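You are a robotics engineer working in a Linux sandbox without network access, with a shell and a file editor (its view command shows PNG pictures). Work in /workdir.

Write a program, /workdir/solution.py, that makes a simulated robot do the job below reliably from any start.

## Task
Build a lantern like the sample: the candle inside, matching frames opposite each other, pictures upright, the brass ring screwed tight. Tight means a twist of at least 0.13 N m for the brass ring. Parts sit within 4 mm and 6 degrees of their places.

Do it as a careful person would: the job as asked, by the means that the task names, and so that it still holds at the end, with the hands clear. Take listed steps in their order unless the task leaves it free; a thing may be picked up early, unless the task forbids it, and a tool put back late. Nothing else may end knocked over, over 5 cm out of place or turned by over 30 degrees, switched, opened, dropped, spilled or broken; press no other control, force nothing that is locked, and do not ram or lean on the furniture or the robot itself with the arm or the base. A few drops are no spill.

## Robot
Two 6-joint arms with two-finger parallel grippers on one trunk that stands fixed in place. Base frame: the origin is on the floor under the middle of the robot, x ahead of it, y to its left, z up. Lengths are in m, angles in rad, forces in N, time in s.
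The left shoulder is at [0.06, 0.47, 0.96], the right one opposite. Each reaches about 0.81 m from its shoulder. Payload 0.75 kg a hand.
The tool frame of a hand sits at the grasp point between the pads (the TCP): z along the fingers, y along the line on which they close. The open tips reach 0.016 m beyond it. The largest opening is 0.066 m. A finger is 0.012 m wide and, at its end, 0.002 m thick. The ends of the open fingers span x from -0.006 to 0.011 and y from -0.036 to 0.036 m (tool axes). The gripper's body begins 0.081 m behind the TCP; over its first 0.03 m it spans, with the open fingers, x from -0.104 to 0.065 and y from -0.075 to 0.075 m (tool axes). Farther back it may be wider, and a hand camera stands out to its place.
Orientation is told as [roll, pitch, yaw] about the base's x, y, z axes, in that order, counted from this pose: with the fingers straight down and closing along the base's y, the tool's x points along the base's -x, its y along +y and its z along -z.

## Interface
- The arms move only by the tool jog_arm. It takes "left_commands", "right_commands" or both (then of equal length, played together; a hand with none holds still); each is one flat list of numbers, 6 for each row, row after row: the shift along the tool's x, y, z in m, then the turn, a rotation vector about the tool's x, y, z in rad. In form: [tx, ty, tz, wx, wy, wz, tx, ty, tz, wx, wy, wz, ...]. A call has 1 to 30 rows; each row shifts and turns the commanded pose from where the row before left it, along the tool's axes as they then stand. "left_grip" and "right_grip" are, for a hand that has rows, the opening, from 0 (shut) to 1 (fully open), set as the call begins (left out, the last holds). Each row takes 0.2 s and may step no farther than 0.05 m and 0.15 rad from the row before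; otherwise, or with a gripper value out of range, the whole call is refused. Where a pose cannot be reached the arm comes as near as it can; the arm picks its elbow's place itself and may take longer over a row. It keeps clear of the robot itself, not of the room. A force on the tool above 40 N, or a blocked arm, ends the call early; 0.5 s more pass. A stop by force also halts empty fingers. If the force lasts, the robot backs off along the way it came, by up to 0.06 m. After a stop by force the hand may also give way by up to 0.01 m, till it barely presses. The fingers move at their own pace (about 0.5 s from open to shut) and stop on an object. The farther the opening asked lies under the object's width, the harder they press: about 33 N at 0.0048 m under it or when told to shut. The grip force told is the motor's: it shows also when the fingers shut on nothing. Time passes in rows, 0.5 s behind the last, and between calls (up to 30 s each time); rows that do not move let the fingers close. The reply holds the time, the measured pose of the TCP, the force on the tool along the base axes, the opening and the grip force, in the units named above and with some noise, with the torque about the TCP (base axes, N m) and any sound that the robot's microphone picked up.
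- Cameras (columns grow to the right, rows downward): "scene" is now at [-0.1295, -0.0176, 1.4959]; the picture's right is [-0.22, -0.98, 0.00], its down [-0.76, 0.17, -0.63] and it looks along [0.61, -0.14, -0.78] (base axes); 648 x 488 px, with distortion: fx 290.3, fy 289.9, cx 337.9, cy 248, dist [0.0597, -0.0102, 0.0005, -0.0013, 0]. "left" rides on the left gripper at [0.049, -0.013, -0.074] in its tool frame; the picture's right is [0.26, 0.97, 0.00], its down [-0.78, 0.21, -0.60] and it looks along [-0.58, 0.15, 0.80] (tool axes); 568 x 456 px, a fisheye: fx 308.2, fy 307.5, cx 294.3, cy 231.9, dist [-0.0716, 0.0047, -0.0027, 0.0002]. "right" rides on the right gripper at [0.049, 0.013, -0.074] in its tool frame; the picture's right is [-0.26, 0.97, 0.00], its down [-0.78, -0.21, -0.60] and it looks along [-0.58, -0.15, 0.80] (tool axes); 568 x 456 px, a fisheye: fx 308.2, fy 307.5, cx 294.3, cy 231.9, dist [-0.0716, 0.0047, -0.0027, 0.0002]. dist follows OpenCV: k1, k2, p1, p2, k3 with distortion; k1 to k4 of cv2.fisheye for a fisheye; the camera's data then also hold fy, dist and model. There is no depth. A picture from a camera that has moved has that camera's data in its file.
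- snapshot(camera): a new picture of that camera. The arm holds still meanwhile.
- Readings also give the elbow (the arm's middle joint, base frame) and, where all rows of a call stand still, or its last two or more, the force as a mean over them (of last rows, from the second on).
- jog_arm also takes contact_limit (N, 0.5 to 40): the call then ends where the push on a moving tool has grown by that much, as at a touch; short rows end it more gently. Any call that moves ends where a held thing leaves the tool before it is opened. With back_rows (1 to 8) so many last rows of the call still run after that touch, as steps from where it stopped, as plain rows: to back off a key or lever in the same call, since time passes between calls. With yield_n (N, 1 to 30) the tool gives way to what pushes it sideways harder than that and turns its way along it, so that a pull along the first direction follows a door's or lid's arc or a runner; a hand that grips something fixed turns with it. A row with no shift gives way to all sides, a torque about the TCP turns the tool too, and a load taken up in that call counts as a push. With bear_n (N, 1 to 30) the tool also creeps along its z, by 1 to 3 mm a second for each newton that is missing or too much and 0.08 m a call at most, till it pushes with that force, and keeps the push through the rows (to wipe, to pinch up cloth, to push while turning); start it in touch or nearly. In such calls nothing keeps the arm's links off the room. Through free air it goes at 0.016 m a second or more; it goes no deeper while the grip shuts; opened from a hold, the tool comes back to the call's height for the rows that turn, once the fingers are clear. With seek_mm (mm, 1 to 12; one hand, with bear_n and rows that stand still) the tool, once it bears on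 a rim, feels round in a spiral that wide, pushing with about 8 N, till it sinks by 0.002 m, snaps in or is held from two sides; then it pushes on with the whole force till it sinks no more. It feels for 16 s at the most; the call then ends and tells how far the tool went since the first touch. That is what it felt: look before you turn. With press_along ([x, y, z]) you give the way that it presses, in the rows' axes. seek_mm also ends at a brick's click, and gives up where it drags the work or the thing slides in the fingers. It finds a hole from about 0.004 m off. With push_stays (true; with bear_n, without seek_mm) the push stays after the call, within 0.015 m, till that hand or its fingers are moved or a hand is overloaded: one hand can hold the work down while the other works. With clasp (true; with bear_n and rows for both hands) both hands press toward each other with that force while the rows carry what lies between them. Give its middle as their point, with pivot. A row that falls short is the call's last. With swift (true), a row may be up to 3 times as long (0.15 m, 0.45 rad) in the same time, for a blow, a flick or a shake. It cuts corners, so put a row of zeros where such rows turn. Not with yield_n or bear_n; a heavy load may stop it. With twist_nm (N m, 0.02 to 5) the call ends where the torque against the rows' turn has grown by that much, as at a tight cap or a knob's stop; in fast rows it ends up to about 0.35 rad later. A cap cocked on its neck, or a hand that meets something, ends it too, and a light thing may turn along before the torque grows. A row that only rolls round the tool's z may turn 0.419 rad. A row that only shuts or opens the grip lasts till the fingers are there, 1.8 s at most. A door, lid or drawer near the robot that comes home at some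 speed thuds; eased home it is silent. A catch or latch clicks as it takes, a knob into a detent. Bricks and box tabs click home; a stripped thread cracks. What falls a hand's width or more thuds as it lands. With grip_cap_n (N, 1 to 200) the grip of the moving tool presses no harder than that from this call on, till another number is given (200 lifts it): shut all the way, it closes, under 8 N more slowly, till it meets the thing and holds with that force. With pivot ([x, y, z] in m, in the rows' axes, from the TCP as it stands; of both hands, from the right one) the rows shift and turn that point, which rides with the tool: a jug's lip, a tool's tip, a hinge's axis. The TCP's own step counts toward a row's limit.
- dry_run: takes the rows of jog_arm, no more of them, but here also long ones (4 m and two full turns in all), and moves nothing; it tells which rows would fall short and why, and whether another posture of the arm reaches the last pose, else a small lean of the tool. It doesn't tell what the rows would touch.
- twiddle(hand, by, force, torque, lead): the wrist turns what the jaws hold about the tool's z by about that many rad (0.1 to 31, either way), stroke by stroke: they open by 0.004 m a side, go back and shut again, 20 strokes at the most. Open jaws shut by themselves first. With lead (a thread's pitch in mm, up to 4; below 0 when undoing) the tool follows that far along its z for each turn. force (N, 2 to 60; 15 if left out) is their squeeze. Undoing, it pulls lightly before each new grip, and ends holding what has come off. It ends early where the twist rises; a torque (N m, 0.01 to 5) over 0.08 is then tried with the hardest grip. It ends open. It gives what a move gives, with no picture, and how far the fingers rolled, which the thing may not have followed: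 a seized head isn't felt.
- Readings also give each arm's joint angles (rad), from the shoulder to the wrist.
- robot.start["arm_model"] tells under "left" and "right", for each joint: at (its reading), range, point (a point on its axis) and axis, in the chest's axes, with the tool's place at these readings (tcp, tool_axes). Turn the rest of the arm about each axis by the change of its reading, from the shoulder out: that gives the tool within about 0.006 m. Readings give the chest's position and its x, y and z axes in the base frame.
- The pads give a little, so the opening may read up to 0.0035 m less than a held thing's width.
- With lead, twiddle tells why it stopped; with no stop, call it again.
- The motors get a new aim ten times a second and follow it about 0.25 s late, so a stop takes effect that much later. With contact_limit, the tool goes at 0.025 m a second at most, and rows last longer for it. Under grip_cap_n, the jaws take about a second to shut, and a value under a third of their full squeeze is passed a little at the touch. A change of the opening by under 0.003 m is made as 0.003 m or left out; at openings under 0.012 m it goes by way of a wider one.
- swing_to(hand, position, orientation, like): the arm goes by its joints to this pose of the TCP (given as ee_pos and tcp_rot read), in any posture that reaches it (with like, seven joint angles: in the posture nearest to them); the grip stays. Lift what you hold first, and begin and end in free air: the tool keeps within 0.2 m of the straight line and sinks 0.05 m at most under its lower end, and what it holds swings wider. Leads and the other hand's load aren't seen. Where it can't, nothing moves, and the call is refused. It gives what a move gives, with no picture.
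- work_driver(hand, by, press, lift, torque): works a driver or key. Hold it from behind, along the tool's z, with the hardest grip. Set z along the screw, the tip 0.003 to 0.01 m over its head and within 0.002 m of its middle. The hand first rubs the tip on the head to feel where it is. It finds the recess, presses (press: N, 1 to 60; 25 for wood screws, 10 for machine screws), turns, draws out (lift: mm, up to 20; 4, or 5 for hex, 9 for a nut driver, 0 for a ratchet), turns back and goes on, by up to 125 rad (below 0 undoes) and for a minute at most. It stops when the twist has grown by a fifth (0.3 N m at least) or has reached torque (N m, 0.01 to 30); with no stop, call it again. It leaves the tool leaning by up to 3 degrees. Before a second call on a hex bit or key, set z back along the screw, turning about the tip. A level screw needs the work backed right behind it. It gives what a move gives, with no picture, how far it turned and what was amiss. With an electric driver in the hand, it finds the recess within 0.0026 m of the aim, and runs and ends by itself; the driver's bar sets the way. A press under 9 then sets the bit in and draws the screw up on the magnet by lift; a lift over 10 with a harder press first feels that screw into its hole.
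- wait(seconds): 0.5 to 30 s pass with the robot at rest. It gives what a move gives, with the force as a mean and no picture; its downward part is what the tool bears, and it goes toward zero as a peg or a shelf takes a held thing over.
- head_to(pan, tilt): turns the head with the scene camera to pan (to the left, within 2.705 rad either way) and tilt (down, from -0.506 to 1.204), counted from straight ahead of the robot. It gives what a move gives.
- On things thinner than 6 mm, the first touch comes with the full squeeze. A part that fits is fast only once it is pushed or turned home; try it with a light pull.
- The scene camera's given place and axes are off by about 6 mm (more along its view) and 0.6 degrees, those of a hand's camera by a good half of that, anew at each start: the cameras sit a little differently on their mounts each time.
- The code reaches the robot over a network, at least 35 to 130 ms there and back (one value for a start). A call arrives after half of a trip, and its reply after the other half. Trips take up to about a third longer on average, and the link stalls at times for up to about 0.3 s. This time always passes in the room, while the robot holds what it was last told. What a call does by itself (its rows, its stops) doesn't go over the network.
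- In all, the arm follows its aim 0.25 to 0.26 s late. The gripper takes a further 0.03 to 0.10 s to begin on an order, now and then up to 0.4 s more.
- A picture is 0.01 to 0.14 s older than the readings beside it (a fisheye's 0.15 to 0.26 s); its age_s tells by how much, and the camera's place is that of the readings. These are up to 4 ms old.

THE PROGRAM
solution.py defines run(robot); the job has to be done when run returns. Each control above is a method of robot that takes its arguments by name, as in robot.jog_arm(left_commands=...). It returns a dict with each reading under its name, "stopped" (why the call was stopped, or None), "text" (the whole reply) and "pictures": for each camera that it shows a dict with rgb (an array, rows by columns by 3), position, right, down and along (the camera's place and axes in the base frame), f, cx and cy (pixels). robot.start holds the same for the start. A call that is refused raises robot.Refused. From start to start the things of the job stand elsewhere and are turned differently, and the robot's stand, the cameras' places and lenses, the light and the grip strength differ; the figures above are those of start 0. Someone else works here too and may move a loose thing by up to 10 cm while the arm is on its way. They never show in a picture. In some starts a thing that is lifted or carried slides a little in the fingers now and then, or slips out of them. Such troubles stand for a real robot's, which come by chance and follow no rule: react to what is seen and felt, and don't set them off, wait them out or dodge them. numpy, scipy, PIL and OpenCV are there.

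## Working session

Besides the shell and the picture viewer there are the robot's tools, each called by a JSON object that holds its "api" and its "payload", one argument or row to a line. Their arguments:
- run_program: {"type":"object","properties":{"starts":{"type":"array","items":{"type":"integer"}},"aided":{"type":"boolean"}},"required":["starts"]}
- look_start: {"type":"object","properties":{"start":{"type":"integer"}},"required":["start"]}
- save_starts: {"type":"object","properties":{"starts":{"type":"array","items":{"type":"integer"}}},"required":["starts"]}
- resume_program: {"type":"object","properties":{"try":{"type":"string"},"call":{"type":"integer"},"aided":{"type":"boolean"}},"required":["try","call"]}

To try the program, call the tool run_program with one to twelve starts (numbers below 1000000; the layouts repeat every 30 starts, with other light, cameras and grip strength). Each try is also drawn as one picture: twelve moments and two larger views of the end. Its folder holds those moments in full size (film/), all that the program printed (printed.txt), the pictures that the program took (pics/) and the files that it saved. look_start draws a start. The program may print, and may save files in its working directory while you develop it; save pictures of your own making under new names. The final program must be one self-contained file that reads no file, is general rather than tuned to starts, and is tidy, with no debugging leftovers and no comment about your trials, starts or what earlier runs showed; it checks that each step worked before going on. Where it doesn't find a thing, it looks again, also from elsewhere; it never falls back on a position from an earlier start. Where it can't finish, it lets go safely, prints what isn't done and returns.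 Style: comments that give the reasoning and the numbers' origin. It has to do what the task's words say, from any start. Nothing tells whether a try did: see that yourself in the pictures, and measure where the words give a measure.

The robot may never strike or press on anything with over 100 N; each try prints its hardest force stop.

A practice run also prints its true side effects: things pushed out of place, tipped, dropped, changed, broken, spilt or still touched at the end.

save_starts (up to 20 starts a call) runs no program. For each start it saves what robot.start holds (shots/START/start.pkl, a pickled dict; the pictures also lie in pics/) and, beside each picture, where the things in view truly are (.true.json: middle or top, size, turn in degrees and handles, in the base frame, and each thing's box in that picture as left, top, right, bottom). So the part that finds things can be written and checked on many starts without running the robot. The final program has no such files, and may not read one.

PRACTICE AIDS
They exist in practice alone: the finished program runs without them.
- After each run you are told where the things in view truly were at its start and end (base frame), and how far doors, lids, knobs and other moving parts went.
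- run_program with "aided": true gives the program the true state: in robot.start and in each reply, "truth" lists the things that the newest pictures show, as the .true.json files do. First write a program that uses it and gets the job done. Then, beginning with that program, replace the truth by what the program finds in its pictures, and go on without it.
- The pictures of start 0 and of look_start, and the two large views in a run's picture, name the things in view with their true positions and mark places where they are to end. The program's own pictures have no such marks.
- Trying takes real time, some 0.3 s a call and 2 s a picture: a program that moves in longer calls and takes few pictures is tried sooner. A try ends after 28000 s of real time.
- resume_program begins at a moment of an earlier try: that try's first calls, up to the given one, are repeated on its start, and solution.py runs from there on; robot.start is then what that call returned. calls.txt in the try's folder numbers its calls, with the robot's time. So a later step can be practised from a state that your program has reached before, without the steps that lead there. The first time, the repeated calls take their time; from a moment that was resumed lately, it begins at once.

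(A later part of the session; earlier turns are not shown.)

{"api": "run_program", "payload": {
  "starts": [9,10,12,3]
}}

```text
start 9: the program ran to its end; ended at 211 s after 151 calls; force stops 0; side effects: lantern post3 is still touched; picture: runs/011_start9/film.png
truly, at the start (base frame, m): lantern base middle [0.362, -0.048, 0.763], turned 69.0 degrees; square post middle [0.249, 0.127, 0.815], turned -91.0 degrees; tree frame middle [0.251, 0.22, 0.814], turned -91.0 degrees; square post middle [0.301, 0.125, 0.815], turned -91.0 degrees; tree frame middle [0.303, 0.218, 0.814], turned -91.0 degrees; square post middle [0.353, 0.124, 0.815], turned -91.0 degrees; star frame middle [0.355, 0.217, 0.814], turned -91.0 degrees; square post middle [0.405, 0.123, 0.815], turned -91.0 degrees; star frame middle [0.407, 0.216, 0.814], turned -91.0 degrees; cream candle middle [0.384, -0.201, 0.786], turned -92.0 degrees; lantern roof middle [0.34, -0.325, 0.789], turned -92.0 degrees; brass ring middle [0.304, -0.198, 0.78], turned -92.0 degrees; slotted board middle [0.328, 0.183, 0.759], turned -91.0 degrees; masking tape scrap middle [0.493, 0.221, 0.752], turned -155.0 degrees; lantern parts tray middle [0.341, -0.285, 0.755], turned -92.0 degrees; masking tape scrap middle [0.476, -0.318, 0.751], turned 131.0 degrees
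truly, at the end (base frame, m): lantern base middle [0.261, 0.006, 0.763], turned 90.0 degrees; square post middle [0.311, -0.044, 0.822], turned -91.0 degrees; tree frame middle [0.251, 0.22, 0.814], turned -91.0 degrees; square post middle [0.211, -0.043, 0.822], turned -91.0 degrees; tree frame middle [0.303, 0.218, 0.814], turned -91.0 degrees; square post middle [0.312, 0.056, 0.822], turned -90.0 degrees; star frame middle [0.355, 0.217, 0.814], turned -91.0 degrees; square post middle [0.405, 0.122, 0.863], turned -91.0 degrees; star frame middle [0.407, 0.216, 0.814], turned -91.0 degrees; cream candle middle [0.384, -0.201, 0.786], turned -92.0 degrees; lantern roof middle [0.34, -0.325, 0.789], turned -92.0 degrees; brass ring middle [0.304, -0.198, 0.78], turned -92.0 degrees; slotted board middle [0.328, 0.183, 0.759], turned -91.0 degrees; masking tape strip middle [0.582, 0.363, 0.762], its own corners [[0.518, 0.392, 0.75], [0.645, 0.382, 0.751], [0.645, 0.382, 0.774], [0.518, 0.392, 0.773]], 17% lying open; sample lantern middle [0.335, -0.554, 0.877], turned -65.0 degrees; lantern parts tray middle [0.341, -0.285, 0.755], turned -92.0 degrees
truly, parts that move: bottom right frame tab turns from 0 (shut) to 100 (open) degrees: -0 at the start, -0 to -0 on the way, -0 at the end; lower right frame tab turns from 0 (shut) to 100 (open) degrees: -0 at the start, -0 to -0 on the way, -0 at the end; bottom left frame tab turns from 0 (shut) to 100 (open) degrees: 92 at the start, 92 to 92 on the way, 92 at the end; upper left frame tab turns from 0 (shut) to 100 (open) degrees: -0 at the start, -0 to -0 on the way, -0 at the end
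TROUBLE the left arm finds no free way

start 10: the program ran to its end; ended at 126 s after 76 calls; force stops 0; side effects: lantern post0 is still touched; picture: runs/011_start10/film.png
truly, at the start (base frame, m): lantern base middle [0.491, -0.02, 0.763], turned -84.0 degrees; square post middle [0.386, 0.142, 0.815], turned -78.0 degrees; tree frame middle [0.367, 0.233, 0.814], turned -78.0 degrees; square post middle [0.436, 0.153, 0.815], turned -78.0 degrees; tree frame middle [0.417, 0.244, 0.814], turned -78.0 degrees; square post middle [0.487, 0.163, 0.815], turned -78.0 degrees; star frame middle [0.468, 0.254, 0.814], turned -78.0 degrees; square post middle [0.538, 0.174, 0.815], turned -78.0 degrees; star frame middle [0.519, 0.265, 0.814], turned -78.0 degrees; cream candle middle [0.481, -0.177, 0.786], turned -173.0 degrees; lantern roof middle [0.419, -0.298, 0.789], turned -91.0 degrees; brass ring middle [0.398, -0.168, 0.764], turned -133.0 degrees; slotted board middle [0.45, 0.215, 0.759], turned -78.0 degrees; lantern parts tray middle [0.42, -0.258, 0.755], turned -91.0 degrees; masking tape scrap middle [0.593, 0.271, 0.752], turned -155.0 degrees
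truly, at the end (base frame, m): lantern base middle [0.376, 0.017, 0.763], turned -90.0 degrees; square post middle [0.416, -0.034, 0.872], turned -90.0 degrees; tree frame middle [0.367, 0.233, 0.814], turned -78.0 degrees; square post middle [0.436, 0.153, 0.815], turned -78.0 degrees; tree frame middle [0.417, 0.244, 0.814], turned -78.0 degrees; square post middle [0.487, 0.163, 0.815], turned -78.0 degrees; star frame middle [0.468, 0.254, 0.814], turned -78.0 degrees; square post middle [0.538, 0.174, 0.815], turned -78.0 degrees; star frame middle [0.519, 0.265, 0.814], turned -78.0 degrees; cream candle middle [0.481, -0.177, 0.786], turned -173.0 degrees; lantern roof middle [0.419, -0.298, 0.789], turned -91.0 degrees; brass ring middle [0.398, -0.168, 0.764], turned -133.0 degrees; lantern parts tray middle [0.42, -0.258, 0.755], turned -91.0 degrees; bottom left frame tab middle [0.667, -0.028, 0.768], turned to 92.0 degrees (shut 0.0, open 100.0); slotted board middle [0.45, 0.215, 0.759], turned -78.0 degrees; masking tape scrap middle [0.576, -0.268, 0.751], turned 131.0 degrees
truly, parts that move: lower right frame tab turns from 0 (shut) to 100 (open) degrees: -0 at the start, -0 to -0 on the way, -0 at the end; bottom right frame tab turns from 0 (shut) to 100 (open) degrees: -0 at the start, -0 to -0 on the way, -0 at the end; bottom left frame tab turns from 0 (shut) to 100 (open) degrees: 92 at the start, 92 to 92 on the way, 92 at the end; lower left frame tab turns from 0 (shut) to 100 (open) degrees: 92 at the start, 92 to 92 on the way, 92 at the end
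TROUBLE a pose is out of reach of the left arm

start 12: the program ran to its end; ended at 160 s after 114 calls; force stops 0; side effects: none; picture: runs/011_start12/film.png
truly, at the start (base frame, m): lantern base middle [0.43, -0.089, 0.763], turned -8.0 degrees; square post middle [0.382, 0.084, 0.815], turned -89.0 degrees; tree frame middle [0.38, 0.177, 0.814], turned -89.0 degrees; square post middle [0.434, 0.085, 0.815], turned -89.0 degrees; tree frame middle [0.432, 0.178, 0.814], turned -89.0 degrees; square post middle [0.486, 0.087, 0.815], turned -89.0 degrees; star frame middle [0.484, 0.18, 0.814], turned -89.0 degrees; square post middle [0.538, 0.088, 0.815], turned -89.0 degrees; star frame middle [0.536, 0.181, 0.814], turned -89.0 degrees; cream candle middle [0.485, -0.274, 0.786], turned -93.0 degrees; lantern roof middle [0.439, -0.397, 0.789], turned -93.0 degrees; brass ring middle [0.433, -0.285, 0.764], turned 133.0 degrees; slotted board middle [0.459, 0.144, 0.759], turned -89.0 degrees; lantern parts tray middle [0.441, -0.357, 0.755], turned -93.0 degrees; masking tape scrap middle [0.576, -0.368, 0.751], turned 131.0 degrees; sample lantern middle [0.427, -0.613, 0.877], turned -110.0 degrees
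truly, at the end (base frame, m): lantern base middle [0.394, -0.041, 0.763], turned -2.0 degrees; square post middle [0.443, -0.093, 0.822], turned -92.0 degrees; tree frame middle [0.38, 0.177, 0.814], turned -89.0 degrees; square post middle [0.342, -0.091, 0.822], turned -92.0 degrees; tree frame middle [0.432, 0.178, 0.814], turned -89.0 degrees; square post middle [0.486, 0.087, 0.815], turned -89.0 degrees; star frame middle [0.484, 0.18, 0.814], turned -89.0 degrees; star frame middle [0.536, 0.181, 0.814], turned -89.0 degrees; cream candle middle [0.485, -0.274, 0.786], turned -93.0 degrees; lantern roof middle [0.439, -0.397, 0.789], turned -93.0 degrees; brass ring middle [0.433, -0.285, 0.764], turned 133.0 degrees; slotted board middle [0.459, 0.144, 0.759], turned -89.0 degrees; lantern parts tray middle [0.441, -0.357, 0.755], turned -93.0 degrees; bottom left frame tab middle [0.667, -0.128, 0.768], turned to 92.0 degrees (shut 0.0, open 100.0); masking tape scrap middle [0.576, -0.368, 0.751], turned 131.0 degrees; lower left frame tab middle [0.711, -0.065, 0.768], turned to 92.0 degrees (shut 0.0, open 100.0)
truly, parts that move: lower right frame tab turns from 0 (shut) to 100 (open) degrees: -0 at the start, -0 to -0 on the way, -0 at the end; bottom left frame tab turns from 0 (shut) to 100 (open) degrees: 92 at the start, 92 to 92 on the way, 92 at the end; lower left frame tab turns from 0 (shut) to 100 (open) degrees: 92 at the start, 92 to 92 on the way, 92 at the end
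TROUBLE a pose is out of reach of the left arm

start 3: the program ran to its end; ended at 222 s after 152 calls; force stops 0; side effects: lantern post3 is still touched; picture: runs/011_start3/film.png
truly, at the start (base frame, m): lantern base middle [0.311, -0.165, 0.763], turned 167.0 degrees; square post middle [0.259, 0.002, 0.815], turned -92.0 degrees; tree frame middle [0.263, 0.094, 0.814], turned -92.0 degrees; square post middle [0.311, 0.0, 0.815], turned -92.0 degrees; tree frame middle [0.315, 0.092, 0.814], turned -92.0 degrees; square post middle [0.363, -0.003, 0.815], turned -92.0 degrees; star frame middle [0.367, 0.09, 0.814], turned -92.0 degrees; square post middle [0.415, -0.005, 0.815], turned -92.0 degrees; star frame middle [0.419, 0.088, 0.814], turned -92.0 degrees; cream candle middle [0.4, -0.312, 0.786], turned -175.0 degrees; lantern roof middle [0.338, -0.441, 0.789], turned -89.0 degrees; brass ring middle [0.286, -0.32, 0.764], turned 47.0 degrees; slotted board middle [0.339, 0.056, 0.759], turned -92.0 degrees; lantern parts tray middle [0.337, -0.401, 0.755], turned -89.0 degrees; masking tape scrap middle [0.476, -0.418, 0.751], turned 131.0 degrees; masking tape scrap middle [0.493, 0.121, 0.752], turned -155.0 degrees
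truly, at the end (base frame, m): lantern base middle [0.277, -0.128, 0.763], turned 180.0 degrees; square post middle [0.327, -0.178, 0.822], turned -90.0 degrees; tree frame middle [0.263, 0.094, 0.814], turned -92.0 degrees; square post middle [0.227, -0.177, 0.822], turned -90.0 degrees; tree frame middle [0.315, 0.092, 0.814], turned -92.0 degrees; square post middle [0.328, -0.078, 0.822], turned -90.0 degrees; star frame middle [0.367, 0.09, 0.814], turned -92.0 degrees; square post middle [0.417, -0.004, 0.87], turned -90.0 degrees; star frame middle [0.419, 0.088, 0.814], turned -92.0 degrees; cream candle middle [0.4, -0.312, 0.786], turned -175.0 degrees; lantern roof middle [0.338, -0.441, 0.789], turned -89.0 degrees; brass ring middle [0.286, -0.32, 0.764], turned 47.0 degrees; slotted board middle [0.339, 0.056, 0.759], turned -92.0 degrees; masking tape scrap middle [0.493, 0.121, 0.752], turned -155.0 degrees; lantern parts tray middle [0.337, -0.401, 0.755], turned -89.0 degrees; kraft paper sheet middle [0.67, -0.157, 0.75], its own corners [[0.488, 0.12, 0.75], [0.481, -0.429, 0.75], [0.842, -0.435, 0.75], [0.85, 0.119, 0.75]], 100% lying open
truly, parts that move: lower right frame tab turns from 0 (shut) to 100 (open) degrees: -0 at the start, -0 to -0 on the way, -0 at the end; lower left frame tab turns from 0 (shut) to 100 (open) degrees: 92 at the start, 92 to 92 on the way, 92 at the end; bottom left frame tab turns from 0 (shut) to 100 (open) degrees: 92 at the start, 92 to 92 on the way, 92 at the end; bottom right frame tab turns from 0 (shut) to 100 (open) degrees: -0 at the start, -0 to -0 on the way, -0 at the end
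TROUBLE the left arm finds no free way
```

```bash
cd /workdir && wc -l src/*.py dev/*.py && ls runs
```

```text
   89 src/a_geometry.py
  283 src/b_arm.py
  203 src/c_shapes.py
  291 src/d_vision.py
   62 src/e_survey.py
  125 src/f_cell.py
  212 src/g_job.py
   33 dev/dbg.py
   12 dev/dry.py
   23 dev/e1.py
   29 dev/e2.py
   18 dev/e3.py
   22 dev/e4.py
   45 dev/e5.py
   40 dev/e6.py
   34 dev/e7.py
   59 dev/e8.py
   19 dev/e9.py
   22 dev/fake.py
   50 dev/fit0.py
   27 dev/kin0.py
   11 dev/m.py
   17 dev/mont.py
   52 dev/off.py
   20 dev/summ.py
   30 dev/tune.py
   34 dev/vis0.py
   24 dev/xk.py
   44 dev/xlib.py
 1930 total
003_start0
004_start0
005_start0
006_start0
007_start0
008_start0
008_start2
008_start3
008_start8
009_start0
009_start1
010_start10
010_start11
010_start5
010_start9
011_start10
011_start12
011_start3
011_start9
```

```bash
cd /workdir && cat src/a_geometry.py src/b_arm.py
```

```text
import functools
import itertools

import cv2
import numpy as np
from scipy.optimize import least_squares
from scipy.spatial import ConvexHull
from scipy.spatial.transform import Rotation

MM = 0.001
DEG = np.pi / 180
X, Y, Z = np.eye(3)


class Trouble(Exception):
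    """A step did not work; the message says what was seen or felt."""


# ---------------------------------------------------------------- geometry
# A pose is a 4 x 4 matrix; a twist is a shift and a rotation vector.

def shift(x=0.0, y=0.0, z=0.0):
    T = np.eye(4)
    T[:3, 3] = x, y, z
    return T


def turn(vector):
    T = np.eye(4)
    T[:3, :3] = cv2.Rodrigues(np.asarray(vector, float))[0]
    return T


def frame(origin, x, y, z):
    T = shift(*origin)
    T[:3, :3] = np.column_stack([x, y, z])
    return T


def twist(six):
    return shift(*six[:3]) @ turn(six[3:])


def twist_of(T):
    return np.r_[T[:3, 3], Rotation.from_matrix(T[:3, :3]).as_rotvec()]


def inv(T):
    return np.linalg.inv(T)


def carry(T, points):
    return np.asarray(points) @ T[:3, :3].T + T[:3, 3]


def unit(v):
    return v / (np.linalg.norm(v, axis=-1, keepdims=True) + 1e-12)


def norm(v):
    return np.linalg.norm(v, axis=-1)


def wrap(angle, period=2 * np.pi):
    return (angle + period / 2) % period - period / 2


def heading(v):
    return np.arctan2(v[1], v[0])


def level(azimuth):
    return np.array([np.cos(azimuth), np.sin(azimuth), 0.0])


def standing(position, yaw):
    return shift(*position) @ turn(yaw * Z)


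def lean_of(T):
    """The angle between a thing's own z and the vertical."""
    return np.arccos(np.clip(T[2, 2], -1, 1))


def pointing(position, azimuth, tilt):
    """A tool pose with level jaws: the fingers point down, tilted towards
    the azimuth, and the hand's camera is on the side that they come from."""
    return standing(position, azimuth) @ turn((np.pi - tilt) * Y)


# -------------------------------------------------------------------- arms
# Link lengths and joint ranges as robot.start["arm_model"] gives them.
ELBOW = np.array([0.0595, 0.0, 0.3])
FOREARM = 0.3
WRIST_TO_TCP = 0.1998
JOINT_LOW = np.array([-3.054, -1.815, 0.035, -3.054, -1.833, -3.054])
JOINT_HIGH = np.array([3.054, 1.222, 3.107, 3.054, 2.199, 3.054])
STRETCH = 0.598        # shoulder to wrist; the elbow is straight at 0.606
OPENING = 0.066
STRIDE = 0.025         # of a row in free air


class Arm:
    """One arm, moved in true coordinates.

    Two things lie between a command and the true tool: the dead band of each
    joint, which shows in the readings, and an offset of each joint, which
    shows only in pictures (see Survey). Both are taken out here.
    """

    def __init__(self, link, hand):
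        self.link, self.hand = link, hand
        side = 1 if hand == 'left' else -1
        self.shoulder = np.array([0.06, 0.47 * side, 0.9601])
        self.sense = np.array([-side, 1, 1, -side, 1, -side])
        self.offsets = np.zeros(6)
        self.read(link.robot.start)
        picture = link.robot.start['pictures'][hand]
        self.told_mount = inv(self.fk(self.q)) @ camera_pose(picture)
        self.mount = self.told_mount.copy()
        self.load = None                # the Body in the jaws
        self.hold = np.eye(4)           # and its pose in the tool frame
        self.resume(self.fk(self.q))

    def resume(self, command):
        """Take up from a commanded pose that the robot has set itself."""
        self.command, self.goal = command, self.tool()
        self.aim = self.q.copy()        # the joint readings that are meant
        self.trim = np.zeros(6)         # what feedback has added to them
        self.way = np.zeros(6)          # the edge of its band a joint is at

    def elbow(self, q):
        return (shift(*self.shoulder) @ turn(q[0] * Z) @ turn(q[1] * Y)
                @ shift(*ELBOW) @ turn(q[2] * Y))

    def fk(self, q):
        return (self.elbow(q) @ shift(z=FOREARM) @ turn(q[3] * Z)
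                @ turn(q[4] * Y) @ turn(q[5] * Z) @ shift(z=WRIST_TO_TCP))

    def jacobian(self, q, tip=np.eye(4)):
        back = inv(self.fk(q) @ tip)
        return np.column_stack([twist_of(back @ self.fk(q + d) @ tip) / 1e-6
                                for d in np.eye(6) * 1e-6])

    def wrist(self, T):
        return T[:3, 3] - WRIST_TO_TCP * T[:3, 2]

    def stretch(self, T):
        return norm(self.wrist(T) - self.shoulder)

    def ik(self, T):
        """Joint angles with the elbow up and the wrist bent down."""
        w = self.wrist(T) - self.shoulder
        upper = norm(ELBOW)
        cosine = (w @ w - upper ** 2 - FOREARM ** 2) / (2 * upper * FOREARM)
        bend = np.arccos(np.clip(cosine, -1, 1))
        crank = np.arctan2(ELBOW[0], ELBOW[2])
        rise = np.arctan2(norm(w[:2]), w[2]) - np.arctan2(
            FOREARM * np.sin(bend), upper + FOREARM * np.cos(bend))
        M = (turn(heading(w) * Z) @ turn((rise + bend) * Y)).T @ T
        return np.array([heading(w), rise - crank, bend + crank,
                         np.arctan2(M[1, 2], M[0, 2]),
                         np.arccos(np.clip(M[2, 2], -1, 1)),
                         np.arctan2(M[2, 1], -M[2, 0])])

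    def reaches(self, T, spare=0.0):
        """Whether a true pose is in reach, with some metres to spare, and
        clear of the arm's own foot, its stops and the straight wrist."""
        q = self.ik(T) - self.offsets
        margin = 0.05 + 5 * spare
        return (self.stretch(T) < STRETCH - spare
                and norm(T[:2, 3] - self.shoulder[:2]) > 0.2
                and 0.42 < q[2] < 2.65 - margin
                and q[4] > 0.15 + margin and abs(q[3]) < 2.0
                and (q > JOINT_LOW + margin).all()
                and (q < JOINT_HIGH - margin).all())

    def read(self, reply):
        # Angles are told to 0.1 degree but the TCP's place to 0.1 mm, so the
        # joints are mended to agree with that place.
        q = np.delete(reply[self.hand + '_joint angles'], 2) * self.sense
        T = self.fk(q)
        J = self.jacobian(q)[:3]
        off = T[:3, :3].T @ (reply[self.hand + '_ee_pos'] - T[:3, 3])
        self.q = q + J.T @ np.linalg.solve(J @ J.T + 0.005 * np.eye(3), off)
        self.width = reply[self.hand + '_gripper_width']
        self.squeeze = reply[self.hand + '_finger_force']
        self.force = np.array(reply[self.hand + '_ft_force'])
        self.torque = np.array(reply[self.hand + '_ft_torque'])

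    def tool(self):
        return self.fk(self.q + self.offsets)

    def bodies(self, T, width=None):
        """The hand, the forearm and the load, with the tool at a pose."""
        width = round(self.width if width is None else width, 3)
        bodies = [Body('hand', hand_shape(width), T),
                  Body('forearm', FOREARM_SHAPE, self.elbow(self.ik(T)))]
        if self.load:
            bodies.append(Body('load', self.load.shape, T @ self.hold))
        return bodies

    def raised(self, T, rise):
        """The pose so much higher, drawn in if that is out of reach."""
        T = shift(z=rise) @ T
        w = self.wrist(T) - self.shoulder
        limit = np.sqrt(max((STRETCH - 5 * MM) ** 2 - w[2] ** 2, 0.01))
        return shift(*w[:2] * min(limit / norm(w[:2]) - 1, 0)) @ T

    def above(self, T, lift):
        """The pose so much higher. Where the reach ends it lies aside by up
        to a fifth of that, along the jaws' line: there the parts leave room."""
        aside = T[:3, 1] * np.sign(T[:3, 1] @ (self.shoulder - T[:3, 3]))
        for share in np.linspace(0, 0.2, 5):
            high = shift(*lift * (Z + share * aside)) @ T
            if self.reaches(high, 4 * MM):
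                break
        return high

    def swing(self, T):
        """Go by the joints. This also ties the command to a known pose."""
        rpy = Rotation.from_matrix(T[:3, :3] @ np.diag([-1, 1, -1]))
        self.link.call('swing_to', hand=self.hand, position=T[:3, 3].tolist(),
                       orientation=rpy.as_euler('xyz').tolist())
        self.resume(T)

    def line(self, start, goal, step):
        """Poses from start to goal, or None if one is out of reach. The wrist
        goes straight, since that line never leaves the ball of reach."""
        spin = twist_of(inv(start) @ goal)[3:]
        length = norm(goal[:3, 3] - start[:3, 3])
        a, b = self.wrist(start), self.wrist(goal)
        spins = [spin]
        if norm(spin) > 1.5:            # the wrist's stop may be in the way
            spins.append(spin - 2 * np.pi * unit(spin))
        for spin in spins:
            count = int(np.ceil(max(length, norm(spin) / 4, 1e-6) / step))
            poses = []
            for s in np.arange(1, count + 1) / count:
                T = start @ turn(s * spin)
                T[:3, 3] = a + s * (b - a) + WRIST_TO_TCP * T[:3, 2]
                poses.append(T)
            joints = np.array([self.ik(T) for T in [start] + poses])
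            if (abs(np.diff(joints, axis=0)).max() < 0.7
                    and all(self.reaches(T, -3 * MM) for T in poses[1:])
                    and self.reaches(goal, -3 * MM)):
                return poses
        return None

    def play(self, commands, **options):
        """Send commanded poses as rows; True if they all ran."""
        rows = []
        for T in commands:
            six = twist_of(inv(self.command) @ T)
            count = int(max(norm(six[:3]) / 0.048, norm(six[3:]) / 0.14)) + 1
            start = self.command
            for s in np.arange(1, count + 1) / count:
                ahead = start @ twist(s * six)
                rows.append(twist_of(inv(self.command) @ ahead))
                self.command = ahead
        for first in range(0, len(rows), 30):
            options[self.hand + '_commands'] = np.ravel(
                rows[first:first + 30]).tolist()
            reply = self.link.call('jog_arm', **options)
            if reply['stopped'] or 'out of reach' in reply['text']:
                self.resume(self.fk(self.q))
                return False
        return True

    def band(self, q):
        """Friction leaves each joint anywhere in a band beside its command.
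        These are the bands' middles and half widths (rad), fitted to logged
        moves. The shoulder's grows with the lever of the arm's weight."""
        T = self.fk(q)
        middle = (0.35 * self.elbow(q)[:3, 3] + 0.4 * self.wrist(T)
                  + 0.25 * T[:3, 3])
        lever = (middle - self.shoulder) @ level(q[0])
        return (np.array([0.8, 4 + 50 * lever, 6.5, 0, 0.5, 0]) * 1e-3,
                np.array([2.3, 6 + 35 * lever, 7, 2.5, 2.5, 2.5]) * 1e-3)

    def drive(self, aims, rest, **options):
        """Take the joints through a list of readings, then rest for some
        rows. The command of a joint that reverses jumps across its band."""
        commands = []
        for aim in aims:
            moving = abs(aim - self.aim) > 4e-4
            way = np.where(moving, np.sign(aim - self.aim), self.way)
            middle, half = self.band(aim)
            if not commands and (way != self.way).any():
                commands.append(self.fk(self.aim - middle + way * half))
            self.way, self.aim = way, np.where(moving, aim, self.aim)
            commands.append(self.fk(self.aim - middle + way * half))
        if not self.play(commands + commands[-1:] * rest, **options):
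            raise Trouble(f'the {self.hand} arm was stopped on its way')

    def path(self, start, goals, step=STRIDE):
        poses = [start]
        for goal in goals:
            leg = self.line(poses[-1], goal, step)
            if leg is None:
                return None
            poses += leg
        return poses

    def move(self, *goals, step=STRIDE, rest=0, **options):
        """Go through true poses, by so many metres a row. A goal beyond a
        contact is a gentle push, of about 0.4 N a millimetre."""
        poses = self.path(self.goal, goals, step)
        if poses is None:
            raise Trouble(f'a pose is out of reach of the {self.hand} arm')
        self.goal = poses[-1]
        self.drive([self.ik(T) - self.offsets + self.trim for T in poses[1:]],
                   rest, **options)

    def miss(self, tip=np.eye(4)):
        """The twist from a point that rides with the tool to its goal."""
        return twist_of(inv(self.tool() @ tip) @ self.goal @ tip)

    def learn(self, gain, tip=np.eye(4)):
        """Trim the next moves by a share of what the last one has missed.
        Errors that hardly move the point are scatter, and are left."""
        weight = np.array([1, 1, 1, 0.1, 0.1, 0.1])
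        J = weight[:, None] * self.jacobian(self.q, tip)
        self.trim += np.linalg.solve(J.T @ J + 6e-4 * np.eye(6),
                                     J.T @ (weight * gain * self.miss(tip)))

    def glide(self, goal, tip=np.eye(4), steps=3):
        """Come down to a goal in steps, through free air. The joints then
        keep their ways, so that their misses stay alike and can be trimmed
        away, down to the 0.5 mm by which each row scatters."""
        high = self.goal[2, 3] - goal[2, 3]
        for k in range(steps):
            share = ((steps - 1 - k) / steps) ** 1.5
            self.move(shift(z=high * share) @ goal, step=0.008, rest=1)
            self.learn(1 / (1 + 0.7 * k), tip)

    def seek(self, force, width):
        """Let the robot feel for a hole under the load, in a spiral."""
        self.link.call('jog_arm', bear_n=force, seek_mm=width / MM,
                       press_along=(-self.tool()[2, :3]).tolist(),
                       **{self.hand + '_commands': [0.0] * 18})
        self.resume(self.fk(self.q))

    def grip(self, width, force=200):
        """Set the jaws' opening (m); 0 shuts them on what is between."""
        self.play([self.command], grip_cap_n=force,
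                  **{self.hand + '_grip': float(min(width / OPENING, 1))})


def camera_pose(picture):
    T = frame(picture['position'], picture['right'], picture['down'],
              picture['along'])
    return twist(twist_of(T))


class Link:
    """The robot, with the arms' readings kept up to date."""

    def __init__(self, robot):
        self.robot = robot
        self.arms = [Arm(self, 'left'), Arm(self, 'right')]

    def call(self, name, **arguments):
        try:
            reply = getattr(self.robot, name)(**arguments)
        except self.robot.Refused as refusal:
            raise Trouble(f'{name} was refused: {refusal}') from None
        if 'left_ee_pos' in reply:
            for arm in self.arms:
                arm.read(reply)
        return reply
```

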